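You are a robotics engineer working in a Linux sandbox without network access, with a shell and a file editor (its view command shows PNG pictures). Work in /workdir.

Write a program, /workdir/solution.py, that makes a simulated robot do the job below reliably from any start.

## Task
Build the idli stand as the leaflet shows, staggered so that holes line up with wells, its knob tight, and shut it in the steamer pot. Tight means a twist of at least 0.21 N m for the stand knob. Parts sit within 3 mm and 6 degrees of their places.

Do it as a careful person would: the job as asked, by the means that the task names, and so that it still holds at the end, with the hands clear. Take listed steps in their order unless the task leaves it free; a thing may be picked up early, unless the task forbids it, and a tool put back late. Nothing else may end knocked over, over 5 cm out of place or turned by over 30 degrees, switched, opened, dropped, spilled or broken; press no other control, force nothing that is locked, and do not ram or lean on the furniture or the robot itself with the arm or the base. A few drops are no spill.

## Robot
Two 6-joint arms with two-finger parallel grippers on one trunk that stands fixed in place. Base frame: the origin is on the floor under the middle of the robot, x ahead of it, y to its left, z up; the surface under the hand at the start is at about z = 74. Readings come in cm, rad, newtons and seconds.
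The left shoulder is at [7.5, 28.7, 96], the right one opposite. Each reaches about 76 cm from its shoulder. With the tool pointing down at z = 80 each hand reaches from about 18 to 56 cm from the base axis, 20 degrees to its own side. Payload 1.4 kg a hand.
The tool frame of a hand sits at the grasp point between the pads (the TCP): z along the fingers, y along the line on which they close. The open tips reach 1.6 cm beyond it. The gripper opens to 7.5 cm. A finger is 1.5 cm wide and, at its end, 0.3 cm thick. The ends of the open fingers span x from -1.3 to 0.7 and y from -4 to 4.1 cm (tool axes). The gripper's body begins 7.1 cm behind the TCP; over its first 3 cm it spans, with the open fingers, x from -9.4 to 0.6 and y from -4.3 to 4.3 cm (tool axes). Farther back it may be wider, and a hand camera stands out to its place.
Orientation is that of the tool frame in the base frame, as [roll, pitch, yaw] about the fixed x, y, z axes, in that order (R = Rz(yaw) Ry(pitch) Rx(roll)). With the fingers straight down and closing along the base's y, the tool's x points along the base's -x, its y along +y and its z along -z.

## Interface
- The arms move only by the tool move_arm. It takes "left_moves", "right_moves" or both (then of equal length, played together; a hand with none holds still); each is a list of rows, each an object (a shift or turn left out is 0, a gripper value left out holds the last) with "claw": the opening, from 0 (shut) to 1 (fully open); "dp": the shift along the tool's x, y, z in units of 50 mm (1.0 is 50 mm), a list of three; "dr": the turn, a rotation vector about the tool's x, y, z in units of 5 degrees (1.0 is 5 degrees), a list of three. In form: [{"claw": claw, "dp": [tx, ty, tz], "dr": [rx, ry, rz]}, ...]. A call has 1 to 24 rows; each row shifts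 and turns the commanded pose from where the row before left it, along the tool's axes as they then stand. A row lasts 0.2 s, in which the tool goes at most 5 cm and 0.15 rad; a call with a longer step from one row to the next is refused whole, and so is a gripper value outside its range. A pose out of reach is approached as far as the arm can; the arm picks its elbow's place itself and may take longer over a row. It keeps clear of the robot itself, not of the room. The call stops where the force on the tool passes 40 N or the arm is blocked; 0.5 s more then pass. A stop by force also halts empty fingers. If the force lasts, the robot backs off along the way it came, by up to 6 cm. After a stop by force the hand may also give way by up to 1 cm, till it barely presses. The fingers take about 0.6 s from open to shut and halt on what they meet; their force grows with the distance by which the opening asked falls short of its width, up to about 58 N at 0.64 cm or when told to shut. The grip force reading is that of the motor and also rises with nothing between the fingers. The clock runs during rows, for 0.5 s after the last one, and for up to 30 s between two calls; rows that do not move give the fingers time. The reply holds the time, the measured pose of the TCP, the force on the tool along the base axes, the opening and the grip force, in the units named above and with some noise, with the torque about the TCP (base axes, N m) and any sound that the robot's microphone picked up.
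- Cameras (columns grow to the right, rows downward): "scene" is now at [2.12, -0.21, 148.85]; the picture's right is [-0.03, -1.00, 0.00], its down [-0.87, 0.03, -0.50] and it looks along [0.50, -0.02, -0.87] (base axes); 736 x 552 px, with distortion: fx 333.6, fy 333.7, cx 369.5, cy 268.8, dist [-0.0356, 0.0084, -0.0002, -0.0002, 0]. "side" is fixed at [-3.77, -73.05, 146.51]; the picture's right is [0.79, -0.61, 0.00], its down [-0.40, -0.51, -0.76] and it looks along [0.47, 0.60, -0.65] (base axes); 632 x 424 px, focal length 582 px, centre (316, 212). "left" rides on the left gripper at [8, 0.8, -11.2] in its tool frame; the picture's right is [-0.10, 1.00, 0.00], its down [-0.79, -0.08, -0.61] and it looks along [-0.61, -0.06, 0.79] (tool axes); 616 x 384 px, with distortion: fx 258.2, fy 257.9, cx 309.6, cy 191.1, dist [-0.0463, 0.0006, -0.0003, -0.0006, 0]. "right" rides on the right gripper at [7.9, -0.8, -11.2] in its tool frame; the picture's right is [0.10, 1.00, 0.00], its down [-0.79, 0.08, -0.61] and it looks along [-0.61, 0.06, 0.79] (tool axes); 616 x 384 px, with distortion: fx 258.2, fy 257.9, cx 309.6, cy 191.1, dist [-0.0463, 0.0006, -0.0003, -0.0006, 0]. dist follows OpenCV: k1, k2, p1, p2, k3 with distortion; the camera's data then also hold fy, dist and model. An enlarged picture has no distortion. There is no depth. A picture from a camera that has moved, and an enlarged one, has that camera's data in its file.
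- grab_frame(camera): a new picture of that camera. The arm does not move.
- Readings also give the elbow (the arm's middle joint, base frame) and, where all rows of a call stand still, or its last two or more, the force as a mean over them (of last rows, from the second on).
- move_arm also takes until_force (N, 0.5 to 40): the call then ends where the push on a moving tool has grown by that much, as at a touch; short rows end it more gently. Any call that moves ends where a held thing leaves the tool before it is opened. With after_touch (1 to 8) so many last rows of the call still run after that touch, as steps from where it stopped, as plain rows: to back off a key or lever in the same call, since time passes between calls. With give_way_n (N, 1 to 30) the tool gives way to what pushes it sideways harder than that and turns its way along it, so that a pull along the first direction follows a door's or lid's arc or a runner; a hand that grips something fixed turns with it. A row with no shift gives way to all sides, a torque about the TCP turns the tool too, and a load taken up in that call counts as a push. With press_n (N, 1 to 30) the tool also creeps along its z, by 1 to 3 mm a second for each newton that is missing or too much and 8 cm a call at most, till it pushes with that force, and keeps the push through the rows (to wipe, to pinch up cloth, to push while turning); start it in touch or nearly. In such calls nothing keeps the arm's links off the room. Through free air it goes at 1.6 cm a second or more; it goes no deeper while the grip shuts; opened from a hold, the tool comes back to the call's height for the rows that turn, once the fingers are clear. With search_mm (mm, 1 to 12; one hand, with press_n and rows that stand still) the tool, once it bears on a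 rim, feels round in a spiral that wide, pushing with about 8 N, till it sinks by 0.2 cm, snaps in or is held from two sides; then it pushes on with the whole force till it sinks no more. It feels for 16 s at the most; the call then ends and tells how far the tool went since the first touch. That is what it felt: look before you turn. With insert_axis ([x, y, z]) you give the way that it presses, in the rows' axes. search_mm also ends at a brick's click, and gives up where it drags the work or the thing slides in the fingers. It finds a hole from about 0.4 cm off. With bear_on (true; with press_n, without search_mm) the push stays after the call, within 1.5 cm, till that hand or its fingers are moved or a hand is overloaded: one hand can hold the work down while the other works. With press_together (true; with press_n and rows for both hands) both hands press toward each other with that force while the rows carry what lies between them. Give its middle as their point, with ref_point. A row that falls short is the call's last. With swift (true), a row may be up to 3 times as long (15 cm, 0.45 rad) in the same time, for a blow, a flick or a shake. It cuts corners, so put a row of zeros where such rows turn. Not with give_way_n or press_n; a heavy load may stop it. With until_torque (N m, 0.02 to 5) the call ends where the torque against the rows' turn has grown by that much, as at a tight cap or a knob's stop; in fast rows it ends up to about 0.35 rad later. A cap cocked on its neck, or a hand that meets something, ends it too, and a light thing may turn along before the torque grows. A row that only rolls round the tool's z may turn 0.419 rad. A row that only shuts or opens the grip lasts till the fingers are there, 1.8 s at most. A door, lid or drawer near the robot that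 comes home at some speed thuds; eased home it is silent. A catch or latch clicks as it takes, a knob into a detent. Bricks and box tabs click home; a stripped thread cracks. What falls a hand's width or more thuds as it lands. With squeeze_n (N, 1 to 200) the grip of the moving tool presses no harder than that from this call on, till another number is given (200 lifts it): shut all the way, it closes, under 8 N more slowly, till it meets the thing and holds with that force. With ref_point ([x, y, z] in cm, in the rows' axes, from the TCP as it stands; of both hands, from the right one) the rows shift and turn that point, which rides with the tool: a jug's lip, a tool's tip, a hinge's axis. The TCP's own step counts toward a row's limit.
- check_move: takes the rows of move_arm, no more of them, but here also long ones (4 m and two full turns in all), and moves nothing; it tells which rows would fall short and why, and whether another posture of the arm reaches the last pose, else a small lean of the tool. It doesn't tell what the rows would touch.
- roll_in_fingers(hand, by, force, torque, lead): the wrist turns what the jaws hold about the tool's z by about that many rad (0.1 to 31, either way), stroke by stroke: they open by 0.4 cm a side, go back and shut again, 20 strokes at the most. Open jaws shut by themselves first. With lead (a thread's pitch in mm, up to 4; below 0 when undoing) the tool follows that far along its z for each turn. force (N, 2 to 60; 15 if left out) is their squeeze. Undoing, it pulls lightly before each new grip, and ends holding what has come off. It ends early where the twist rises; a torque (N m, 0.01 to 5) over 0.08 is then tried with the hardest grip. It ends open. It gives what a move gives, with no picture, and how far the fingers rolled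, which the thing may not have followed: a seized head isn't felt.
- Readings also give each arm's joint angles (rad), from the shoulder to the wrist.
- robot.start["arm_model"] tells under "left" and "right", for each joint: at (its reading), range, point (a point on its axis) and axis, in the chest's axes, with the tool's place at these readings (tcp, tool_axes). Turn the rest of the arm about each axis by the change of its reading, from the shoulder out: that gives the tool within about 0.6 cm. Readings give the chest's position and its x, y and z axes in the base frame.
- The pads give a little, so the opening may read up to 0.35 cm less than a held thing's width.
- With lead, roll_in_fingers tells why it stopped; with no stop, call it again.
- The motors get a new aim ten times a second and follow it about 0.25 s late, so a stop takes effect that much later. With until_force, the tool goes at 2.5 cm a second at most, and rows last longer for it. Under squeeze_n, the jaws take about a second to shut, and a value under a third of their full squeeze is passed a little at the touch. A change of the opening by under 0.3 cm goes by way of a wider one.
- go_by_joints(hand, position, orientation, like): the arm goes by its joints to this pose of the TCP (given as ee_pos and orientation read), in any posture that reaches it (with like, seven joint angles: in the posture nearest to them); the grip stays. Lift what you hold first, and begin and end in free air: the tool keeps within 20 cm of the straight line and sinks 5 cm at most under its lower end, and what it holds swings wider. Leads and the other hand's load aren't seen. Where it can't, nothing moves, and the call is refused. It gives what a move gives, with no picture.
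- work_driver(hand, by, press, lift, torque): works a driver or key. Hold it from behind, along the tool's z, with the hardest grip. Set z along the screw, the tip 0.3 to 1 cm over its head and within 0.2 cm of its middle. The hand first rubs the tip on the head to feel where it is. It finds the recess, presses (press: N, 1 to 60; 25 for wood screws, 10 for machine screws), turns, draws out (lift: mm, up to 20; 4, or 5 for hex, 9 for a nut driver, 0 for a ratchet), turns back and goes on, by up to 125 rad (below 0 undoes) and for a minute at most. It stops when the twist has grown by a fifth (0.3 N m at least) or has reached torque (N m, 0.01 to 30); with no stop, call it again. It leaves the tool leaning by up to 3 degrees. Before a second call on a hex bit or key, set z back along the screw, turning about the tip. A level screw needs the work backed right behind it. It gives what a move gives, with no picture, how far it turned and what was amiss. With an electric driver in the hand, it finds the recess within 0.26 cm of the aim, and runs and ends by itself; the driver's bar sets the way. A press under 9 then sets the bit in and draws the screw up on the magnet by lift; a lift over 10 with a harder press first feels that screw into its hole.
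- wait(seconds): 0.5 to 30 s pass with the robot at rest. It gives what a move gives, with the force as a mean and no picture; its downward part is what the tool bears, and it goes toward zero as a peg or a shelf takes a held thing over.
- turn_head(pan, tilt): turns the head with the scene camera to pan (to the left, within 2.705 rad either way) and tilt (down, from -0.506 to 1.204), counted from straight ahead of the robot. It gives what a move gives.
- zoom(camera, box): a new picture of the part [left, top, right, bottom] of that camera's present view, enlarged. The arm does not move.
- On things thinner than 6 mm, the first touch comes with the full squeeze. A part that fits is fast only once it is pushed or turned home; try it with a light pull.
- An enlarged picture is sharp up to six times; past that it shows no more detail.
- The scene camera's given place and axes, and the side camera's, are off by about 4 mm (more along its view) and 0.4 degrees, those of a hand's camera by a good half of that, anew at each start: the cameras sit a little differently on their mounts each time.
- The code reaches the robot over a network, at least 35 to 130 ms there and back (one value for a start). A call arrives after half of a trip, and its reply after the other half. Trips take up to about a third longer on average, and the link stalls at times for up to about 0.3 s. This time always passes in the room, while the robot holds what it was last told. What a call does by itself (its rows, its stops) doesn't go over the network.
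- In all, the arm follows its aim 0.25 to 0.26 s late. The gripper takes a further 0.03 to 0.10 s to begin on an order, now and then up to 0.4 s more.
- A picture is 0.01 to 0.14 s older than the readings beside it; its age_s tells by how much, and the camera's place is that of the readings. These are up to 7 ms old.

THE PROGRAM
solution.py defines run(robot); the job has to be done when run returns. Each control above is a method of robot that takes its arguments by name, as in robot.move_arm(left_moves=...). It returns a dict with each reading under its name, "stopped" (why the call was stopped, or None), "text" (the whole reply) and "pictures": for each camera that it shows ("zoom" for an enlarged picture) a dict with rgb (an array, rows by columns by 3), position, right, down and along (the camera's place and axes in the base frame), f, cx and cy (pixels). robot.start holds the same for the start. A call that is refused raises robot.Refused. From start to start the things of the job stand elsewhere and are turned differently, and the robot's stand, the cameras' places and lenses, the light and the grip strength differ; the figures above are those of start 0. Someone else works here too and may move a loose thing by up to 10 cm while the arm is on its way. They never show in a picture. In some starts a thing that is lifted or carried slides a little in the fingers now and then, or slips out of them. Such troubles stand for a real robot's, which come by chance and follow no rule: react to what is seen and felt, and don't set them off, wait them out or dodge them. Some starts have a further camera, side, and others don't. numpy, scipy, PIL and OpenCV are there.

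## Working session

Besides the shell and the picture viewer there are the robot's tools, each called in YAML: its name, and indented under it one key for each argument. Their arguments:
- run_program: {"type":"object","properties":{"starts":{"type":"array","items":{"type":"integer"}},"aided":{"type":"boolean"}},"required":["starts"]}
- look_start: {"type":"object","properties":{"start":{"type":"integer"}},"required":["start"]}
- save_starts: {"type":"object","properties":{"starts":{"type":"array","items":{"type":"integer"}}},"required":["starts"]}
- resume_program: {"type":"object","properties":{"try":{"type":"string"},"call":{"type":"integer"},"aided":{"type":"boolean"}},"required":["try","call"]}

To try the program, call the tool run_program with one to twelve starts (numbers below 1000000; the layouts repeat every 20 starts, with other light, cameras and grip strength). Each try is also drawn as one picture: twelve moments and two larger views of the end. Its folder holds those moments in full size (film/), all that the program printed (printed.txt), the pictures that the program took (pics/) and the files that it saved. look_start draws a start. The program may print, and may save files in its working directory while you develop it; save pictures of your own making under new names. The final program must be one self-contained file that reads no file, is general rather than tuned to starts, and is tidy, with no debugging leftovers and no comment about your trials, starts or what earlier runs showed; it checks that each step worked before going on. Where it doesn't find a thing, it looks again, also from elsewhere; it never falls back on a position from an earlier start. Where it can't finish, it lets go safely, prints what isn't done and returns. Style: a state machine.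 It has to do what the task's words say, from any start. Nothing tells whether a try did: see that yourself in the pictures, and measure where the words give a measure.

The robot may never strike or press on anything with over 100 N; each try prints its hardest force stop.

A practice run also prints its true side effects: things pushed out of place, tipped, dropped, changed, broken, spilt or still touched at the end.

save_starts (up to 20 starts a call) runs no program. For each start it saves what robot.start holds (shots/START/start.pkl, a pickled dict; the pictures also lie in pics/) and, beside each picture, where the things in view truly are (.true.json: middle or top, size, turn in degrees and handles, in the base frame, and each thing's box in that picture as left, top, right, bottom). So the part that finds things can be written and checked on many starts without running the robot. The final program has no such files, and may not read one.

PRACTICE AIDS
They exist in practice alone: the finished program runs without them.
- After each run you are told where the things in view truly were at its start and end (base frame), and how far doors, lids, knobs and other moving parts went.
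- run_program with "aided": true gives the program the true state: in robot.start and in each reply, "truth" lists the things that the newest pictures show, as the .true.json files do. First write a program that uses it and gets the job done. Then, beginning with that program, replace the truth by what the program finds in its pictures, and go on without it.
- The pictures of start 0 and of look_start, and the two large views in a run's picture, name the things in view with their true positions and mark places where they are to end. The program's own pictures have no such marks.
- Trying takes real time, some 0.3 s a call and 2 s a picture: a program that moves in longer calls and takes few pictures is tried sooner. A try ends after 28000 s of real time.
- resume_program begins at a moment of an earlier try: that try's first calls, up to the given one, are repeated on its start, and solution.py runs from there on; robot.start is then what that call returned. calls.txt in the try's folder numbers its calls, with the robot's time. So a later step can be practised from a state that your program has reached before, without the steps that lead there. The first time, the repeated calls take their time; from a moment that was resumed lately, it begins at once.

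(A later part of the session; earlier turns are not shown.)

```bash
cd /workdir && cat src/b_vision.py
```

```text
# ---------------------------------------------------------------- pictures

def picture_pose(picture):
    axes = np.column_stack([picture["right"], picture["down"], picture["along"]])
    return Pose(picture["position"], Rotation.from_matrix(axes).as_matrix())


class View:
    """A picture with its camera's pose in the world."""

    def __init__(self, picture, pose):
        self.pose = pose
        self.rgb = np.asarray(picture["rgb"], np.float32)
        self.size = np.array(self.rgb.shape[1::-1])
        self.focal = np.array([picture["f"], picture.get("fy", picture["f"])], float)
        self.centre = np.array([picture["cx"], picture["cy"]], float)
        self.dist = np.array(picture.get("dist", np.zeros(5)), float)

    def project(self, points):
        local = self.pose.local(points)
        xy = local[..., :2] / np.maximum(local[..., 2:], 0.1)
        if self.dist.any():
            r2 = np.minimum((xy ** 2).sum(-1, keepdims=True), 3.0)
            xy = xy * (1 + self.dist[0] * r2 + self.dist[1] * r2 ** 2)
        return xy * self.focal + self.centre

    def inside(self, pixels, margin=2):
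        return ((pixels >= margin) & (pixels < self.size - margin)).all(-1)

    def scale(self, point):
        """Pixels to the cm at a point."""
        return self.focal[0] / max(self.pose.local(point)[2], 1.0)

    def sample(self, pixels, image=None):
        pixels = np.asarray(pixels, np.float32)
        return cv2.remap(self.rgb if image is None else image, pixels[..., 0], pixels[..., 1],
                         cv2.INTER_LINEAR, borderMode=cv2.BORDER_REPLICATE)

    def grey(self, points):
        return self.sample(self.project(points)[None])[0].mean(1)

    def darkness(self, point, inner, outer):
        """How much darker a level ring about a point is than a wider one, from 0 to 1."""
        inside, outside = (np.median(self.grey(point + ring(radius, 0, 24))) for radius in (inner, outer))
        return 1 - (inside + 5) / (outside + 5)

    def dark_spots(self, point):
        """Middles of the dark spots on bright ground that would be under 1 cm wide at a point."""
        grey, width = self.rgb.mean(2), max(9, self.scale(point))
        kernel = cv2.getStructuringElement(cv2.MORPH_ELLIPSE, (int(width) | 1,) * 2)
        ground = cv2.morphologyEx(grey, cv2.MORPH_CLOSE, kernel)
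        depth = ground - grey
        mask = (depth > 0.25 * ground) & (ground > 60)
        count, labels, stats, _ = cv2.connectedComponentsWithStats(mask.astype(np.uint8))
        rows, cols = np.nonzero(mask)
        label, weight = labels[rows, cols], depth[rows, cols]
        total = np.bincount(label, weight, count) + 1e-9
        middles = np.column_stack([np.bincount(label, weight * cols, count) / total,
                                   np.bincount(label, weight * rows, count) / total])
        w, h, area = stats[:, 2], stats[:, 3], stats[:, 4]
        return middles[(area >= 4) & (np.maximum(w, h) < width) & (area > 0.45 * w * h)]


def edge_field(rgb, floor=3.0):
    """Each pixel's edge as a complex number: up to 1 long, at twice the angle of its gradient."""
    soft = cv2.GaussianBlur(rgb, (0, 0), 0.8)
    dx, dy = cv2.Sobel(soft, -1, 1, 0, scale=0.125), cv2.Sobel(soft, -1, 0, 1, scale=0.125)
    xx, yy, xy = ((a * b).sum(2) for a, b in ((dx, dx), (dy, dy), (dx, dy)))
    noise = floor * (0.3 + soft.mean(2) / 150)
    return (xx - yy + 2j * xy) / (xx + yy + 3 * noise ** 2)


def refine(view, pose, twist, points, targets, normals, noise, sigma):
    """Improves the twist of a frame so that its points fall on target pixels, along the normals."""
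    for _ in range(3):
        moved = pose.nudged(twist)
        world = moved.apply(points)
        pixels = view.project(world)
        slope = np.column_stack([((view.project(world + 0.01 * axis) - pixels) * normals).sum(1) / 0.01
                                 for axis in np.eye(3)])
        jacobian = np.c_[slope, np.cross(world - moved.p, slope)] * sigma / noise
        miss = ((targets - pixels) * normals).sum(1) / noise
        weighted = jacobian.T / (1 + (miss / 2) ** 2)
        twist = twist + sigma * np.linalg.solve(weighted @ jacobian + np.eye(6), weighted @ miss - twist / sigma)
    return twist


def fit_spots(view, spots, pose, points, sigma, reach, rolls=(0.0,)):
    """Moves a frame till its points fall on spots in the picture.

    sigma holds the prior's six deviations, reach how many pixels the guess may be off and rolls
    the turns of the picture to try. Returns the frame and the mask of the points that were matched.
    """
    scale = view.scale(pose.apply(points.mean(0)))
    best = pose, np.zeros(len(points), bool)
    if len(spots) < 6:
        return best
    tree, guess, leads = cKDTree(spots), view.project(pose.apply(points)), []
    for roll in rolls:
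        rolled = (guess - guess.mean(0)) @ rot_z(roll)[:2, :2] + guess.mean(0)
        shifts = (spots[None] - rolled[:, None]).reshape(-1, 2)
        shifts = shifts[np.hypot(*shifts.T) < reach]
        if len(shifts):
            votes = cKDTree(shifts).query_ball_point(shifts, 0.35 * scale, return_length=True)
            for _ in range(3):
                shift = shifts[np.argmax(votes)]
                leads.append((votes.max(), rolled + shift))
                votes = np.where(np.hypot(*(shifts - shift).T) < 0.6 * scale, 0, votes)
    tight = max(1.2, 0.06 * scale)
    for _, pixels in sorted(leads, key=lambda lead: -lead[0])[:8]:
        twist = np.zeros(6)
        for gate in (0.45 * scale, 0.45 * scale, 0.4 * scale, 0.3 * scale, 0.15 * scale, tight):
            gap, nearest = tree.query(pixels)
            used = gap < gate
            if used.sum() < 5:
                break
            twist = refine(view, pose, twist, points[used].repeat(2, 0), spots[nearest[used]].repeat(2, 0),
                           np.tile(np.eye(2), (used.sum(), 1)), 0.25 * gate, sigma)
            pixels = view.project(pose.nudged(twist).apply(points))
        else:
            used = tree.query(pixels)[0] < tight
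            if used.sum() > best[1].sum():
                best = pose.nudged(twist), used
    return best


class Outline:
    """The edges that a round thing shows.

    An arc (radius, height, bulge, first, last) runs between two angles, in degrees from its point
    nearest the camera, on both sides; a bead's outline bulges out, or in, by the bead's radius.
    A wall (radius, low, high) gives the two upright edges of a cylinder. Or else bright discs
    (middle, radius) lie evenly round the axis and tell how the thing is turned. grain is the finest
    detail that counts.
    """

    def __init__(self, grain, arcs=(), walls=(), discs=()):
        self.grain, self.arcs, self.walls, self.discs = grain, arcs, walls, discs
        self.middle = np.mean([arc[1] for arc in arcs] + [middle[2] for middle, _ in discs]) * UP
        self.turns = wrap(np.arange(0, 360 / len(discs), 3), 360 / len(discs)) * DEG if discs else [0.0]

    def seen_from(self, eye):
        """Points on the edges and the edges' directions, for a camera at a point of the thing's frame."""
        points, tangents = [], []
        for radius, height, bulge, first, last in self.arcs:
            count = int(np.clip((last - first) * DEG * radius / (3 * self.grain), 3, 60))
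            angles = (first + (last - first) * (np.arange(count) + 0.5) / count) * DEG
            angles = bearing(eye) + np.r_[angles, -angles]
            out = np.column_stack([np.cos(angles), np.sin(angles), 0 * angles])
            middle, along = radius * out + height * UP, np.cross(UP, out)
            across = np.cross(along, eye - middle) * np.sign(eye[2] - height)
            points.append(middle + bulge * across / np.linalg.norm(across, axis=1, keepdims=True))
            tangents.append(along)
        for radius, low, high in self.walls:
            heights = np.linspace(low, high, int(np.clip((high - low) / (3 * self.grain), 3, 30)))
            for side in (-1, 1):
                foot = radius * heading(bearing(eye) + side * np.arccos(min(radius / flat(eye), 1)))
                points.append(foot + heights[:, None] * UP)
                tangents.append(np.tile(UP, (len(heights), 1)))
        for middle, radius in self.discs:
            points.append(middle + ring(radius, 0, 40))
            tangents.append(np.cross(UP, ring(1, 0, 40)))
        return np.vstack(points), np.vstack(tangents)

    def in_picture(self, view, pose):
        """The edges' points in the thing's frame, their pixels and their normals in the picture."""
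        points, tangents = self.seen_from(pose.local(view.pose.p))
        pixels = view.project(pose.apply(points))
        along = view.project(pose.apply(points + 0.01 * tangents)) - pixels
        return points, pixels, along[:, ::-1] * [1, -1] / (np.linalg.norm(along, axis=1, keepdims=True) + 1e-9)

    def search(self, view, pose, reach):
        """The turned pose and the shift in the picture, up to a reach in cm, that lay the outline best on edges."""
        scale = view.scale(pose.apply(self.middle))
        shrink = max(self.grain * scale / 1.2, 1.0)
        span = int(reach * scale / shrink) + 1
        field = edge_field(cv2.resize(view.rgb, None, fx=1 / shrink, fy=1 / shrink, interpolation=cv2.INTER_AREA))
        field = np.pad(field, 2 * span + 2)
        poses = [pose @ Pose(np.zeros(3), rot_z(turn)) for turn in self.turns]
        totals = np.zeros((len(poses), 2 * span + 1, 2 * span + 1))
        for turned, total in zip(poses, totals):
            _, pixels, normals = self.in_picture(view, turned)
            corners = np.round((pixels + 0.5) / shrink - 0.5).astype(int) + span + 2
            for (x, y), slant in zip(corners, (normals @ [1, -1j]) ** 2):
                window = field[max(y, 0):y + 2 * span + 1, max(x, 0):x + 2 * span + 1]
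                if window.shape == total.shape:
                    total += (window * slant).real
        offsets = np.moveaxis(np.mgrid[-span:span + 1, -span:span + 1][::-1], 0, -1)
        totals *= 1 - 0.15 * (offsets ** 2).sum(-1) / span ** 2
        best, row, column = np.unravel_index(np.argmax(totals), totals.shape)
        return poses[best], offsets[row, column] * shrink

    def fit(self, view, pose, sigma, reach):
        """Moves a pose till the outline lies on the picture's edges; also tells what share of it does."""
        grain = max(self.grain * view.scale(pose.apply(self.middle)), 1.2)
        soft = cv2.GaussianBlur(view.rgb, (0, 0), max(0.25 * grain, 0.7))
        (pose, shift), twist, share = self.search(view, pose, reach), np.zeros(6), 0.0
        for gate in np.array([7.0, 5.0, 3.0] * bool(self.discs) + [2.0, 2.0, 1.5, 1.0, 0.7, 0.5]) * grain:
            points, pixels, normals = self.in_picture(view, pose.nudged(twist))
            pixels, shift = pixels + shift, 0
            offsets, found = nearest_edges(view, soft, pixels, normals, gate, bool(self.discs))
            if found.sum() < 8:
                return pose, 0.0
            share = found.mean()
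            twist = refine(view, pose, twist, points[found], (pixels + offsets[:, None] * normals)[found],
                           normals[found], 0.4 * gate, sigma)
        return pose.nudged(twist), share


def nearest_edges(view, image, pixels, normals, gate, rising):
    """For each pixel, how far along its normal a clear edge that runs its way lies, and whether one does.

    With rising, only edges count across which the picture gets brighter along the normal.
    """
    steps = np.linspace(-gate - 1.5, gate + 1.5, 31)
    line = pixels[:, None] + steps[:, None] * normals[:, None]

    def slope(direction):
        ahead, behind = (view.sample(line + sign * direction[:, None], image) for sign in (0.7, -0.7))
        return (ahead - behind) / (0.3 + (ahead + behind).mean(2, keepdims=True) / 300)

    across, along = slope(normals), slope(normals[:, ::-1] * [1, -1])
    across, along = np.linalg.norm(np.maximum(across, 0) if rising else across, axis=2), np.linalg.norm(along, axis=2)
    before, here, after = across[:, :-2], across[:, 1:-1], across[:, 2:]
    peaks = (here >= before) & (here > after) & (here > 4.0) & (along[:, 1:-1] < 0.55 * here)
    offsets = steps[1:-1] + (steps[1] - steps[0]) * (after - before) / np.maximum(4 * here - 2 * (before + after), 1e-6)
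    merit = np.where(peaks & (np.abs(offsets) < gate), np.sqrt(here) * np.exp(-(offsets / (gate + 1)) ** 2), 0)
    best = np.arange(len(pixels)), merit.argmax(1)
    return offsets[best], (merit[best] > 0) & view.inside(pixels, gate + 2)


class Chart:
    """The table from straight above, put together from enlarged pictures taken from one place."""

    CORNER, CELL, SHAPE = np.array([10.0, -80.0]), 0.1, (900, 1400)

    def __init__(self, views):
        self.views, self.eye, self.fields = views, views[0].pose.p, {}
        self.rgb = np.zeros(self.SHAPE + (3,), np.float32)
        to_table = np.array([[0, self.CELL, self.CORNER[0]], [self.CELL, 0, self.CORNER[1]], [0, 0, TABLE]])
        for view in views:
            lens = np.array([[view.focal[0], 0, view.centre[0]], [0, view.focal[1], view.centre[1]], [0, 0, 1]])
            warp = lens @ view.pose.R.T @ (to_table - np.outer(self.eye, [0, 0, 1]))
            cv2.warpPerspective(view.rgb, warp, self.SHAPE[::-1], self.rgb,
                                cv2.INTER_LINEAR | cv2.WARP_INVERSE_MAP, cv2.BORDER_TRANSPARENT)

    def swell(self, height):
        """How much larger than life the chart shows what is at a height over the table."""
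        return (self.eye[2] - TABLE) / (self.eye[2] - TABLE - height)

    def field(self, shrink):
        if shrink not in self.fields:
            small = cv2.resize(self.rgb, None, fx=1 / shrink, fy=1 / shrink, interpolation=cv2.INTER_AREA)
            self.fields[shrink] = edge_field(small, 3.0 * np.sqrt(shrink))
        return self.fields[shrink]

    def rings(self, radii, height, shrink):
        """For each cell, how clearly level rings at a height show about it, from 0 to 1."""
        radii = np.array(radii) * self.swell(height) / (self.CELL * shrink)
        half = int(radii.max()) + 3
        rows, cols = np.mgrid[-half:half + 1, -half:half + 1]
        weight = sum(np.exp(-(np.hypot(rows, cols) - radius) ** 2 / 0.8) for radius in radii)
        kernel = weight / weight.sum() * np.exp(2j * np.arctan2(rows, cols))
        field = self.field(shrink)
        return sum(cv2.filter2D(part(field), -1, part(kernel), borderType=cv2.BORDER_CONSTANT)
                   for part in (np.real, np.imag))

    def peaks(self, score, height, least, apart):
        """Where the feet of the things stand that score best, with their scores."""
        shrink = self.SHAPE[0] / len(score)
        size = int(apart / (self.CELL * shrink)) | 1
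        cells = np.argwhere((score > least) & (score == cv2.dilate(score, np.ones((size, size)))))
        places = self.CORNER + ((cells + 0.5) * shrink - 0.5) * self.CELL
        places = self.eye[:2] + (places - self.eye[:2]) / self.swell(height)
        return sorted(((score[tuple(cell)], np.r_[place, TABLE]) for cell, place in zip(cells, places)),
                      key=lambda peak: -peak[0])

    def bare_table(self, seeds):
        """For every other cell, whether it shows the same even surface as most of a ring of seeds."""
        small = cv2.resize(self.rgb, None, fx=0.5, fy=0.5, interpolation=cv2.INTER_AREA)
        logs = np.log(cv2.GaussianBlur(small, (0, 0), 0.8) + 16)
        tones = np.dstack([logs.mean(2), 2 * (logs[..., 0] - logs[..., 2])])
        rough = np.linalg.norm(cv2.morphologyEx(tones, cv2.MORPH_GRADIENT, np.ones((3, 3))), axis=2)
        even = cv2.erode((rough < 0.17).astype(np.uint8), np.ones((3, 3)))
        labels = cv2.connectedComponents(even, connectivity=4)[1]
        keep = []
        for points in seeds:
            cells = np.clip((points[:, :2] - self.CORNER) / (2 * self.CELL), 0, np.array(even.shape) - 1).astype(int)
            keep.append(np.bincount(labels[cells[:, 0], cells[:, 1]], minlength=2)[1:].argmax() + 1)
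        _, flaws, stats, _ = cv2.connectedComponentsWithStats(np.isin(labels, keep, invert=True).astype(np.uint8))
        return (flaws == 0) | (stats[flaws, cv2.CC_STAT_AREA] * (2 * self.CELL) ** 2 < 2.0)
```

```bash
cd /workdir && cat src/f_scene.py; cat tools/spy.py
```

```text
# ---------------------------------------------------------------- the scene

class Scene:
    """What the head's camera finds on the table while the arms are out of its way.

    Before the camera has been levelled, heights are left loose.
    """

    def __init__(self, head, back=None):
        self.back, self.eye = back or 75.0, head.lens.pose.p
        self.sigma = deviations(0.4, 0.015, 0.002) if back else deviations(1.0, 1.0, 0.02)
        self.pot = self.lid = self.stand = self.top_plate = self.top_knob = self.knob = None
        self.plates, self.spacers, self.handles = [], [], []
        self.tiers, self.top_spacer, self.covered = 0, False, False
        self.gather(head, [(np.array([41, y, TABLE + 1]), radius)
                           for y, radius in [(0, 100), (-38, 25), (-4, 25), (30, 25)]])
        self.overview = self.chart.views[0]

    def gather(self, camera, balls):
        """Adds what is still missing from a camera's pictures of some balls, each a middle and a radius."""
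        self.camera, self.views = camera, []
        self.chart = Chart([camera.look(*ball) for ball in balls])
        if not self.pot:
            self.find_pot()
        self.find_plates()
        if not self.stand:
            self.find_stand()
        if not self.lid:
            self.find_lid()
        self.find_small_parts()

    def close(self, point, radius):
        """An enlarged picture of a ball about a point; one that is at hand will do."""
        for view in self.views:
            if view.inside(view.project(point), radius * view.scale(point)):
                return view
        self.views.append(self.camera.look(point, radius))
        return self.views[-1]

    def candidates(self, radii, heights, least, most):
        """The middles of level rings that show at any of the heights, the clearest first.

        Those that are hidden by a thing that has been found, or stand where it does, are passed
        over; only a plate may be in the pot.
        """
        shrink, apart = (1, 2) if max(radii) < 1 else (2, 2 + max(radii) / 3)
        peaks = [(score, foot + height * UP) for height in heights
                 for score, foot in self.chart.peaks(self.chart.rings(radii, height, shrink), height, least, apart)
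                 if PLATFORM_FRONT < foot[0] < self.back and abs(foot[1]) < 70]

        def in_the_open(middle):
            others = [thing for thing in self.things if middle[2] < TABLE + 12 or thing.kind not in (POT, POT_HANDLE)]
            return not Room(others, self.back).hides(middle + 0.1 * UP, self.chart.eye) and all(
                flat(middle - thing.p) > max(thing.kind.radius - 2, 1.5) for thing in others)

        middles = [middle for _, middle in sorted(peaks, key=lambda peak: -peak[0])[:80]]
        return itertools.islice(filter(in_the_open, middles), most)

    def find_pot(self):
        for middle in self.candidates([8.72, 9.07], [15.44], 0.3, 3):
            view = self.close(middle, 12.5)
            pose, share = POT.outline.fit(view, Pose(middle - 15.44 * UP), self.sigma, 0.6)
            cover = self.lid_at(middle + (LID_SEAT + 0.9 - 15.44) * UP)
            if cover:
                self.lid, self.covered = cover, True
            if cover or share > 0.45:
                self.pot = Thing(POT, pose)
                self.find_handles(view)
                return

    def find_handles(self, view):
        """Looks for the dark bar of the nearer handle; where none shows, one is assumed all round."""
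        angles = bearing(view.pose.p - self.pot.p) + np.arange(-90, 90, 3) * DEG
        bar = np.array([[0, y, 0] for y in np.linspace(-1.5, 1.5, 7)])

        def contrast(angle):
            on, inside, outside = (view.grey(Pose(self.pot.p + 12.9 * UP, rot_z(angle)).apply(bar + [radius, 0, 0]))
                                   for radius in (11.5, 10.3, 12.7))
            return np.mean(1 - (on + 5) / (np.minimum(inside, outside) + 5))

        best = max(angles, key=contrast)
        turns = [0, np.pi] if contrast(best) > 0.25 else np.arange(12) * np.pi / 6
        self.handles = [Thing(POT_HANDLE, Pose(self.pot.p + 9.8 * heading(best + turn + side)))
                        for turn in turns for side in (-0.2, 0.2)]

    def lid_at(self, middle):
        view = self.close(middle + 2 * UP, 11)
        pose, share = LID.outline.fit(view, Pose(middle - 0.9 * UP), np.maximum(self.sigma, deviations(0, 0.3, 0.04)), 0.8)
        return Thing(LID, pose) if share > 0.5 and view.darkness(pose.apply(7.0 * UP), 1.0, 3.0) > 0.4 else None

    def find_lid(self):
        for middle in self.candidates([9.05], [0.9], 0.35, 4):
            self.lid = self.lid_at(middle)
            if self.lid:
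                return

    def find_plates(self):
        heights = np.r_[TRAY_FLOOR + WELL_DEPTH, plate_height(np.arange(TIERS) + 1)] + 0.1
        for middle in self.candidates([7.55], heights, 0.5, 8):
            view = self.close(middle, 8.5)
            pose, share = PLATE.outline.fit(view, Pose(middle - 0.1 * UP), deviations(1, 1, 0.03, 0.1), 0.6)
            if share > 0.55:
                self.plates.append(Thing(PLATE, pose))

    def find_stand(self):
        """Finds the stand by its foot or by its top plate, and what else is on its rod."""
        for middle in self.candidates([5.41], [0.33], 0.6, 2):
            pose, share = STAND.outline.fit(self.close(middle + 7 * UP, 10), Pose(middle - 0.33 * UP), self.sigma, 0.6)
            if share > 0.6:
                self.stand = Thing(STAND, pose)
                break
        highest = max(self.plates, key=lambda plate: plate.p[2], default=None)
        if not self.stand and highest and highest.p[2] > TABLE + plate_height(1) - 1:
            self.plates.remove(highest)
            floor = TABLE + POT_FLOOR * bool(self.pot and flat(highest.p - self.pot.p) < 3)
            self.tiers = int(np.clip(round((highest.p[2] - floor - plate_height(0)) / TIER), 1, TIERS))
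            sight = highest.p - self.chart.eye
            middle = highest.p + sight * (floor + plate_height(self.tiers) - highest.p[2]) / sight[2]
            self.top_plate, self.stand = highest, Thing(STAND, Pose([middle[0], middle[1], floor]))
        if not self.stand:
            return
        seat = self.stand.p + (COLLAR_TOP + self.tiers * TIER) * UP
        view = self.close(seat + 2 * UP, 4)
        if self.tiers < TIERS:
            sleeve, bare = (outline.fit(view, Pose(seat), deviations(0.05, 0.03, 0.002), 0.1)[1]
                            for outline in (THREADED_SPACER, BARE_SEAT))
            self.top_spacer = sleeve > bare
        elif view.darkness(seat + 3.0 * UP, 1.0, 2.5) > 0.4:
            self.top_knob = Thing(KNOB, KNOB.outline.fit(view, Pose(seat), deviations(0.05, 0.4, 0.002), 0.5)[0])

    def find_small_parts(self):
        def fits(kind, radii, height, least):
            for middle in self.candidates(radii, [height], least, 8):
                view, guess = self.close(middle, 3.5), Pose(middle + (TRAY_FLOOR / 2 - height) * UP)
                yield view, *kind.outline.fit(view, guess, deviations(0.4, 0.02, 0.002), 0.5)

        wanted = TIERS - self.tiers - self.top_spacer - len(self.spacers)
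        spacers = (Thing(SPACER, pose) for view, pose, share in fits(SPACER, [0.77, 0.39], 1.9, 0.5)
                   if share > 0.65 and view.darkness(pose.p + 1.97 * UP, 1.1, 0.58) > 0.05)
        for spacer in itertools.islice(spacers, max(wanted, 0)):
            self.spacers.append(spacer)
        if not (self.knob or self.top_knob):
            self.knob = next((Thing(KNOB, pose) for view, pose, share in fits(KNOB, [1.45], 2.9, 0.4)
                              if share > 0.3 and view.darkness(pose.p + 2.9 * UP, 1.15, 2.8) > 0.35), None)

    @property
    def things(self):
        single = [self.pot, self.lid, self.stand, self.top_plate, self.top_knob, self.knob]
        return [thing for thing in single if thing] + self.plates + self.spacers + self.handles

    @property
    def potted(self):
        return bool(self.stand and self.pot and flat(self.stand.p - self.pot.p) < 3)

    @property
    def small_parts(self):
        return self.spacers + ([self.knob] if self.knob else [])

    @property
    def lacks_small_parts(self):
        return len(self.spacers) + self.tiers + self.top_spacer < TIERS or not (self.knob or self.top_knob)

    @property
    def stack(self):
        """The stand and what is on it."""
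        return [thing for thing in (self.stand, self.top_plate, self.top_knob) if thing]

    def room(self, without=(), added=()):
        return Room([thing for thing in self.things if thing not in without] + list(added), self.back)

    def levelling(self):
        """The correction of the head's pose that lays the plates, the stand and the pot level at their heights."""
        marks = [(plate, TABLE + TRAY_FLOOR + WELL_DEPTH, 0.06, 0.3 * DEG) for plate in self.plates]
        marks += [(self.stand, TABLE, 0.12, 1.0), (self.pot, TABLE, 0.08, 1.0)]

        def correction(x):
            return Pose(self.eye + x[2] * UP, from_rotvec([x[0], x[1], 0])) @ Pose(-self.eye)

        def misfit(x):
            poses = [correction(x) @ thing.pose for thing, _, _, _ in marks]
            return np.concatenate([x[:2] / (0.5 * DEG)] + [
                np.r_[(pose.p[2] - height) / noise, pose.R[:2, 2] / wobble]
                for pose, (_, height, noise, wobble) in zip(poses, marks)])

        return correction(least_squares(misfit, np.zeros(3), loss="soft_l1").x)

    def handy_spots(self, thing, others, arms):
        """Where on the bare table a thing would be out of the way, in sight and in reach, the best first."""
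        kind, small = thing.kind, thing.kind in (SPACER, KNOB)
        footprint = kind.hull[kind.hull[:, 2].argmin()]
        seeds = [one.p + ring(one.kind.radius + 2.5, 0, 36) for one in (self.stand, self.lid, thing) if one]
        bare = Chart([self.overview]).bare_table(seeds)
        places = Chart.CORNER + (2 * np.moveaxis(np.indices(bare.shape), 0, -1) + 0.5) * Chart.CELL
        if not small:
            bare |= flat(places - thing.p[:2]) < flat(footprint) + 2
        bare &= (places[..., 0] < self.back) & (places[..., 0] > PLATFORM_FRONT)
        space = cv2.distanceTransform(bare.astype(np.uint8), cv2.DIST_L2, 5)[::5, ::5] * 2 * Chart.CELL
        roomy = space > flat(footprint) + (1.5 if small else 0.2)
        spots, space = np.c_[places[::5, ::5][roomy], np.full(roomy.sum(), TABLE - footprint[2])], space[roomy]

        def spread(kind):
            return PLATE_RADIUS if kind is STAND else kind.radius

        moved = flat(spots - thing.p)
        reaches = np.array([flat(spots - arm.base) for arm in arms])
        cost = (0.1 * moved + np.where(moved < (10 if kind is LID else 3), np.inf, 0) + np.maximum(28 - spots[:, 0], 0)
                + 0.5 * np.maximum((reaches.max(0) if kind is STAND else reaches.min(0)) - 52, 0)
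                + np.maximum(flat(footprint) + 2.5 - space, 0))
        for other in others:
            gap = flat(spots - other.p) - spread(kind) - spread(other.kind)
            wish = 5.0 if small or other.kind in (SPACER, KNOB) else 2.5
            cost += np.where(gap < 1.0, np.inf, 2 * np.maximum(wish - gap, 0))
        if small and self.stand:
            tower = Room([Thing(PLATE, Pose(self.stand.p + ROD_TOP * UP))], self.back)
            cost += [10 * tower.hides(spot, self.eye) for spot in spots]
        return [spots[k] for k in np.argsort(cost)[:30:4] if cost[k] < np.inf]




# ======================= dev logging
import builtins, pickle
np.set_printoptions(precision=2, suppress=True, linewidth=220)
_log = open('log.txt', 'w'); _T0 = time.time(); FITS = []; STATES = {}
LIMIT = globals().get('LIMIT', 1500)
def log(*a): builtins.print(*a, file=_log, flush=True)
class Halt(BaseException): pass
class Spy:
    def __init__(s, robot, n=0):
        s.r = robot; s.start = robot.start; s.Refused = robot.Refused; s.n = n; s.t = robot.start['time']; s.truth = robot.start.get('truth') or []; s.pic = 0
    def __getattr__(s, name):
        def call(**kw):
            s.n += 1
            try: r = getattr(s.r, name)(**kw)
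            except s.Refused as e: log('  REFUSED', s.n, name, e); raise
            s.t = r.get('time') or s.t
            if r.get('pictures'): s.pic = s.n
            if r.get('pictures') and 'truth' in r: s.truth = r['truth']
            extra = [l for l in r['text'].split('\n') if l and not l.startswith(('left_', 'right_', 'left joints', 'right joints', 'chest', 'head', 'time', 'stops so far'))]
            if name not in ('zoom', 'grab_frame') and (r.get('stopped') or extra) and 'every row is in reach' not in r['text']: log('  !', s.n, name, r.get('stopped'), extra)
            if s.t > LIMIT: raise Halt
            return r
        return call
TN = {'spacer': 'spacer sleeve', 'plate': 'idli plate', 'knob': 'stand knob', 'lid': 'steamer lid', 'pot': 'steamer pot', 'stand': 'idli stand', 'built stand': 'stand knob'}
def err(kind, pose):
    T = [t for t in SPY.truth if t['name'] == TN.get(kind.name)]
    if not T: return ''
    f = lambda t: np.r_[t['centre'][:2], t['foot_top_z'][1] - (HUB_HEIGHT if kind is PLATE else kind.body[-1][1])]
    t = min(T, key=lambda t: np.linalg.norm(f(t) - pose.p))
    return 'ERR %s%s tilt %s' % (pose.p - f(t), ' yaw %.0f' % (wrap(pose.yaw - (t['yaw'] + 30) * DEG, PLATE_PERIOD) / DEG) if kind is PLATE else '', t.get('tilt'))
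def ps(pose): return '%s yaw %.0f lean %.1f' % (pose.p, pose.yaw / DEG, pose.lean / DEG)
def st(arm, pose=None): return stance(arm, pose or arm.goal) * [1, 1 / DEG, 1, 1 / DEG, 1 / DEG]
def wrapm(cls, name, before=None, after=None):
    f = getattr(cls, name)
    def g(*a, **k):
        if before: before(*a, **k)
        r = f(*a, **k)
        if after: after(r, *a, **k)
        return r
    g.__name__ = name; setattr(cls, name, g)
VERBOSE = [False]
def keep(tag, view, guess, sigma, reach, r):
    FITS.append(dict(tag=tag, call=getattr(view, 'call', 0), vp=view.pose.p, vR=view.pose.R, gp=guess.p, gR=guess.R, sigma=sigma, reach=reach, p=r[0].p, R=r[0].R, share=r[1]))
    if VERBOSE[0]: log('      fit', tag, 'pic', getattr(view, 'call', 0), 'moved', r[0].p - guess.p, 'lean %.1f yaw %.0f' % (r[0].lean / DEG, r[0].yaw / DEG), 'share %.2f' % r[1])
wrapm(View, '__init__', after=lambda r, v, *a: setattr(v, 'call', SPY.pic))
ONAME = {id(ROD): 'ROD', id(ROD_IN_HUB): 'ROD_IN_HUB', id(THREADED_SPACER): 'THREADED_SPACER', id(BARE_SEAT): 'BARE_SEAT'}
for _k in 'SPACER PLATE KNOB LID POT STAND'.split():
    ONAME.setdefault(id(globals()[_k].outline), _k + '.outline'); ONAME.setdefault(id(globals()[_k].handle), _k + '.handle')
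    if globals()[_k] in NEAR_RIM: ONAME[id(NEAR_RIM[globals()[_k]])] = 'NEAR_RIM[%s]' % _k
wrapm(Outline, 'fit', after=lambda r, o, *a: keep(ONAME.get(id(o), '?'), *a, r))
def save_state(job):
    pp = lambda p: p and (p.p, p.R)
    STATES[SPY.n] = dict(level=pp(job.head.level), lens=pp(job.head.lens.pose), back=job.back, stagger=pp(job.stagger),
        flags={k: v for k, v in vars(job).items() if isinstance(v, (bool, int, np.bool_))}, taken=job.taken and (job.taken.kind.name, pp(job.taken.pose)), delivery=job.delivery and job.delivery.__name__,
        arms=[dict(error=a.error, aim=pp(a.aim), goal=pp(a.goal), trim=a.trim, weight=a.weight, parked=a.parked, reading=pp(a.reading), opening=a.opening, load=a.load and (a.load.kind.name, pp(a.load.pose))) for a in job.arms])
def enter(name):
    def f(job, *a):
        VERBOSE[0] = name not in ('look', 'begin', 'search')
        log('== %s call %d t %.0f real %.0f cpu %.0f' % (name, SPY.n, SPY.t, time.time() - _T0, time.process_time()), *a)
        if name == 'pick': log('   ', job.plan[0].kind.name, job.plan[0].p, job.plan[1].side, st(job.plan[1], job.plan[2]), '->', job.delivery.__name__)
    return f
for _n in 'begin calibrate look search pick thread restagger put_in_pot cover set_aside screw tighten recover give_up finish'.split(): wrapm(Job, _n, before=enter(_n))
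def scene_start(sc, *a):
    if JOB[0] and not JOB[0].uncalibrated: save_state(JOB[0]); log('    state at call', SPY.n)
def scene_log(r, sc, *a):
    log('    scene tiers', sc.tiers, 'top_spacer', sc.top_spacer, 'covered', sc.covered, 'plates', len(sc.plates), 'spacers', len(sc.spacers), 'knob', bool(sc.knob))
    seen = []
    for t in [t for t in (sc.stand, sc.top_plate, sc.top_knob, sc.pot, sc.lid, sc.knob) if t] + sc.spacers + sc.plates:
        key = (t.kind.name, *np.round(t.p * 2))
        if not any(k[0] == key[0] and np.abs(np.subtract(k[1:], key[1:])).max() <= 1 for k in LAST) or t is sc.top_plate: log('      ', t.kind.name, ps(t.pose))
        seen.append(key)
    LAST[:] = seen
LAST = []; JOB = [None]
wrapm(Scene, '__init__', before=scene_start); wrapm(Scene, 'gather', after=scene_log)
wrapm(Job, 'sight', after=lambda r, j, arm, t: log('    sight', t.kind.name, r.p, 'off', r.p - t.p, err(t.kind, r)))
wrapm(Job, 'track', after=lambda r, j, arm, v: log('    track', r, ps(arm.load_pose), err(arm.load.kind, arm.load_pose)))
wrapm(Job, 'find_rod', after=lambda r, j, arm: log('    rod', r, 'off', r - j.scene.stand.p - ROD_TOP * UP, st(arm)))
lagtxt = lambda a: '%s lag %s F %s T %s' % (a.pose.p, a.lag / [1, 1, 1, DEG, DEG, DEG], a.force, a.torque)
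wrapm(Arm, 'settle', after=lambda r, a, *k: log('    settle', SPY.n, lagtxt(a), 'trim', a.trim[:3]))
wrapm(Arm, 'slide', after=lambda r, a, *k, **kw: log('    slide', SPY.n, lagtxt(a)))
wrapm(Arm, 'turn_about', after=lambda r, a, p, ang, *k, **kw: log('    turn %.0f' % (ang / DEG), SPY.n, lagtxt(a)))
wrapm(Arm, 'grip', after=lambda r, a, *k, **kw: log('    grip', SPY.n, 'opening %.2f' % a.opening, lagtxt(a)))
wrapm(Arm, 'calibrate', after=lambda r, a, s: log('    cal', a.side, r, a.error / np.r_[[DEG] * 6, [1] * 6, [DEG] * 7] if len(s) > 5 else ''))
def resume(job, s):
    P = lambda t: t and Pose(*t); K = {k.name: k for k in (SPACER, PLATE, KNOB, LID, STAND, BUILT_STAND)}
    job.head.level, job.head.lens.pose, job.back, job.stagger = P(s['level']), P(s['lens']), s['back'], P(s['stagger'])
    vars(job).update(s['flags']); job.uncalibrated = []; job.delivery = s['delivery'] and getattr(job, s['delivery']); job.taken = s['taken'] and Thing(K[s['taken'][0]], P(s['taken'][1]))
    for a, d in zip(job.arms, s['arms']):
        vars(a).update(d); a.aim, a.goal, a.reading = P(d['aim']), P(d['goal']), P(d['reading']); a.load = d['load'] and Thing(K[d['load'][0]], P(d['load'][1]))
    Job.begin = lambda self: self.look
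    job.scene = type('Before', (), dict(overview=None))
def made(r, job, robot):
    JOB[0] = job
    if 'RESUME' in globals(): resume(job, RESUME)
wrapm(Job, '__init__', after=made)
_run = run
def run(robot):
    global SPY
    SPY = Spy(robot, globals().get('CALL', 0))
    if 'RESUME' in globals(): SPY.start = START
    try: _run(SPY)
    except Halt: builtins.print('dev halt')
    except Exception:
        import traceback; log(traceback.format_exc()); builtins.print('CRASH', traceback.format_exc()[-400:])
    finally:
        log('END call %d t %.0f real %.0f cpu %.0f' % (SPY.n, SPY.t, time.time() - _T0, time.process_time()))
        s0 = dict(SPY.start, pictures={k: dict(p, rgb=np.zeros_like(p['rgb'])) for k, p in SPY.start['pictures'].items()})
        import zlib
        open('dev.pkl', 'wb').write(zlib.compress(pickle.dumps(dict(fits=FITS, states=STATES, start=s0))))
```

```bash
cd /workdir && cat tools/knob.py; cat tools/runlib.py
```

```text
import re,sys
for s in sys.argv[1:]:
    print('-----',s); on=False; out=''
    for l in open(f'/workdir/runs/{s}/log.txt'):
        n=lambda k:[float(x) for x in re.search(k+r' ?\[(.*?)\]',l).group(1).split()]
        if l.startswith('== '):
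            w=l.split()[1]; on=w in('screw','tighten')
            if on or w=='recover' and out: out+='\n'+' '.join(l.split()[1:6])+(l.split('cpu')[1][3:60].rstrip() if w=='recover' else '')+': '
        elif on and 'fit PLATE' in l: out+='<y%s s%s'%(l.split('yaw ')[1].split()[0],l.split()[-1][1:])
        elif on and 'sight' in l: out+=' %.1f,%.1f> '%tuple(n('plate')[:2])
        elif on and l.startswith('    turn -'): out+='T%.2f(z%.1f) '%(n('T')[2],n(r'\d')[2]) if abs(int(l.split()[1]))>20 else '%.2f/%.1f '%(n('T')[2],n(r'\d')[2])
    print(out.replace('0.','.') if 0 else out)
exec(open('/workdir/tools/data.py').read())
import zlib,os
class Run:
    def __init__(s,name):
        s.d=f'/workdir/runs/{name}'; s.dev=pickle.loads(zlib.decompress(open(s.d+'/dev.pkl','rb').read())); s.fits=s.dev['fits']
        calls=[l.split() for l in open(s.d+'/calls.txt')]; pc=[int(c[0]) for c in calls if c[3] in('zoom','grab_frame')]
        files=sorted([f for f in os.listdir(s.d+'/pics') if f.endswith('.png') and not f.startswith('000')],key=lambda f:int(f.split('_')[0]))
        s.n=(len(pc),len(files)); s.files=dict(zip(pc[-len(files):] if s.dev['states'] and 'resumed' in name else pc,files))
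    def view(s,f):
        p=s.d+'/pics/'+s.files[f['call']]; j=json.load(open(p[:-3]+'json')); j['rgb']=cv2.imread(p)[...,::-1]
        return View(j,Pose(f['vp'],f['vR']))
    def at(s,call,tag=''): return [f for f in s.fits if f['call']==call and tag in f['tag']]
def fpose(f): return Pose(f['p'],f['R'])
def gpose(f): return Pose(f['gp'],f['gR'])
def show(run,call,k=1):
    F=run.at(call); v=run.view(F[0]); im=np.ascontiguousarray(np.clip(v.rgb,0,255).astype(np.uint8)); im=cv2.resize(im,None,fx=k,fy=k,interpolation=cv2.INTER_CUBIC); seen=set()
    for f in F:
        if f['tag'] in seen: continue
        seen.add(f['tag'])
        px=v.project(fpose(f).apply(HOLES)) if f['tag']=='holes' else eval(f['tag']).in_picture(v,fpose(f))[1]
        for x,y in px: cv2.circle(im,(int(round((x+.5)*k*8-4)),int(round((y+.5)*k*8-4))),12,(0,255,0) if len(seen)==1 else (255,0,0),-1,cv2.LINE_AA,3)
    return im[::-1,::-1] if v.pose.R[2,1]>0 else im
class ReplayHead:
    """serves the recorded head pictures of the survey that began at a call"""
    def __init__(s,run,call):
        st=run.dev['states'][call]; s.level=Pose(*st['level']); s.pics=[]; c=call+1
        while c in run.files:
            p=run.d+'/pics/'+run.files[c]; j=json.load(open(p[:-3]+'json')); j['rgb']=cv2.imread(p)[...,::-1]; s.pics.append(View(j,s.level@picture_pose(j))); c+=1
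        s.lens=View(run.dev['start']['pictures']['scene'],Pose(*st['lens'])); s.k=0; s.asked=0
    def look(s,point=None,radius=None):
        s.k+=1; s.asked+=1
        if s.k<=4: return s.pics[s.k-1]
        ok=[v for v in s.pics if v.pose.p[2]>140 and v.inside(v.project(point),.8*min(radius*v.scale(point),270))]
        return max(ok,key=lambda v:v.focal[0]) if ok else s.pics[0]
class Stub:
    def __init__(s,start): s.start=start
def replay(run,call):
    st=run.dev['states'][call]; job=Job(Stub(run.dev['start'])); P=lambda t:t and Pose(*t); K={k.name:k for k in (SPACER,PLATE,KNOB,LID,STAND,BUILT_STAND)}
    job.head=ReplayHead(run,call); job.back,job.stagger=st['back'],P(st['stagger']); vars(job).update(st['flags']); job.uncalibrated=[]
    job.delivery=st['delivery'] and getattr(job,st['delivery']); job.taken=st['taken'] and Thing(K[st['taken'][0]],P(st['taken'][1]))
    for a,d in zip(job.arms,st['arms']):
        vars(a).update(d); a.aim,a.goal,a.reading=P(d['aim']),P(d['goal']),P(d['reading']); a.load=d['load'] and Thing(K[d['load'][0]],P(d['load'][1])); a.allows=lambda poses:True
    job.scene=Scene(job.head,job.back); return job
```

```bash
cd /workdir && for s in 43 45 47; do echo "#### $s"; grep -E "^==|  !|REFUSED|END" runs/019_start$s/log.txt | cut -c1-170 | grep -v "== look\|== calibrate" | awk '{printf "%s | ", $0} END {print ""}' | sed 's/real [0-9]* cpu [0-9]*//g; s/== //g' | cut -c1-3800; done
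```

```text
#### 43
begin call 0 t 0  | pick call 88 t 76  | set_aside call 113 t 95  | pick call 141 t 112  | thread call 150 t 129  | pick call 181 t 149  | thread call 188 t 161  | search call 222 t 186  | pick call 259 t 213  | thread call 267 t 224  | pick call 296 t 246  | recover call 300 t 256  the knob is not where it was | pick call 321 t 264  | recover call 325 t 275  the knob is not where it was | pick call 346 t 283  | recover call 350 t 294  the knob is not where it was | pick call 371 t 302  | recover call 375 t 313  the knob is not where it was | pick call 396 t 320  | thread call 405 t 339  | pick call 438 t 364  | thread call 446 t 380  | pick call 476 t 400  | thread call 485 t 416  | pick call 516 t 436  | thread call 522 t 449  | recover call 555 t 480  the spacer doesn't go onto the rod | thread call 573 t 487  | pick call 602 t 511  | thread call 609 t 524  | search call 638 t 545  | pick call 668 t 570  | thread call 676 t 583  | screw call 699 t 603  | tighten call 741 t 687  |   ! 794 move_arm stopped in row 1 (left hand): the arm was blocked; the commanded pose is now the measured one ['stopped in row 1 (left hand): the arm was blocked; the co | recover call 794 t 758  the left arm was stopped: stopped in row 1 (left hand): the arm was blocked; the commanded pose is now the measured one | screw call 813 t 771  | tighten call 848 t 843  |   ! 899 move_arm stopped in row 1 (left hand): the arm was blocked; the commanded pose is now the measured one ['stopped in row 1 (left hand): the arm was blocked; the co | recover call 899 t 907  the left arm was stopped: stopped in row 1 (left hand): the arm was blocked; the commanded pose is now the measured one | screw call 919 t 923  | tighten call 947 t 981  |   ! 957 move_arm stopped in row 5 (left hand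): the arm was blocked; the commanded pose is now the measured one ['stopped in row 5 (left hand): the arm was blocked; the co | recover call 957 t 995  the left arm was stopped: stopped in row 5 (left hand): the arm was blocked; the commanded pose is now the measured one | screw call 974 t 1006  | tighten call 988 t 1032  | recover call 1007 t 1058  the fingers have not closed on the knob |   ! 1009 move_arm None ["left hand out of reach, approached as far as the arm can: row 1 (row 1: the arm can't take that pose from this posture; short by 1.0 cm and 0.052 | recover call 1009 t 1060  the left arm was stopped: out of reach | screw call 1024 t 1070  | tighten call 1040 t 1095  | END call 1045 t 1100  | 
#### 45
begin call 0 t 0  | pick call 79 t 84  | thread call 86 t 101  | pick call 125 t 134  | set_aside call 149 t 151  | search call 172 t 170  | recover call 240 t 238  the next part can't be found or reached | pick call 255 t 238  | thread call 264 t 258  | pick call 291 t 281  | thread call 299 t 297  | pick call 325 t 320  | thread call 335 t 338  | pick call 367 t 366  | thread call 376 t 383  | pick call 414 t 418  | thread call 424 t 437  | pick call 454 t 464  | thread call 462 t 480  | search call 486 t 502  | recover call 544 t 566  the next part can't be found or reached | search call 554 t 566  | recover call 612 t 630  the next part can't be found or reached | search call 622 t 630  | recover call 680 t 696  the next part can't be found or reached | search call 690 t 696  | recover call 748 t 762  the next part can't be found or reached | search call 758 t 762  | recover call 816 t 828  the next part can't be found or reached | search call 826 t 828  | recover call 884 t 894  the next part can't be found or reached | search call 894 t 894  | recover call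 952 t 959  the next part can't be found or reached | search call 962 t 959  | recover call 1019 t 1026  the next part can't be found or reached | give_up call 1019 t 1026  | END call 1019 t 1026  | 
#### 47
begin call 0 t 0  | pick call 77 t 78  | thread call 85 t 94  | pick call 111 t 114  | thread call 120 t 132  | pick call 147 t 154  | recover call 156 t 173  the fingers have not closed on the spacer | pick call 173 t 183  | thread call 183 t 204  | pick call 209 t 225  | thread call 219 t 241  | pick call 245 t 264  | thread call 253 t 278  | pick call 277 t 298  | thread call 286 t 313  | pick call 323 t 346  | thread call 331 t 359  | pick call 361 t 386  | thread call 370 t 401  | pick call 395 t 424  | thread call 402 t 438  | recover call 430 t 463  the stand is not where it was | thread call 443 t 469  | screw call 463 t 493  | tighten call 492 t 542  | recover call 510 t 566  the plate is not where it was | screw call 521 t 575  | recover call 524 t 583  the plate is not where it was | screw call 533 t 590  | tighten call 574 t 660  |   ! 624 move_arm stopped in row 2 (right hand): the arm was blocked; the commanded pose is now the measured one ['stopped in row 2 (right hand): the arm was blocked; the  | recover call 624 t 724  the right arm was stopped: stopped in row 2 (right hand): the arm was blocked; the commanded pose is now the measured one |   ! 625 move_arm stopped in row 5 (right hand): the arm was blocked; the commanded pose is now the measured one ['stopped in row 5 (right hand): the arm was blocked; the  |   ! 627 move_arm None ['heard: thud'] | search call 637 t 735  | search call 643 t 748  | screw call 654 t 763  |   ! 655 move_arm None ['heard: thud'] | recover call 655 t 767  something holds the right arm back | search call 669 t 776  | recover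 call 730 t 838  the next part can't be found or reached | search call 739 t 838  | recover call 801 t 901  the next part can't be found or reached | search call 810 t 901  | recover call 870 t 963  the next part can't be found or reached | search call 879 t 963  | recover call 940 t 1024  the next part can't be found or reached | give_up call 940 t 1024  | END call 940 t 1024  | 
```

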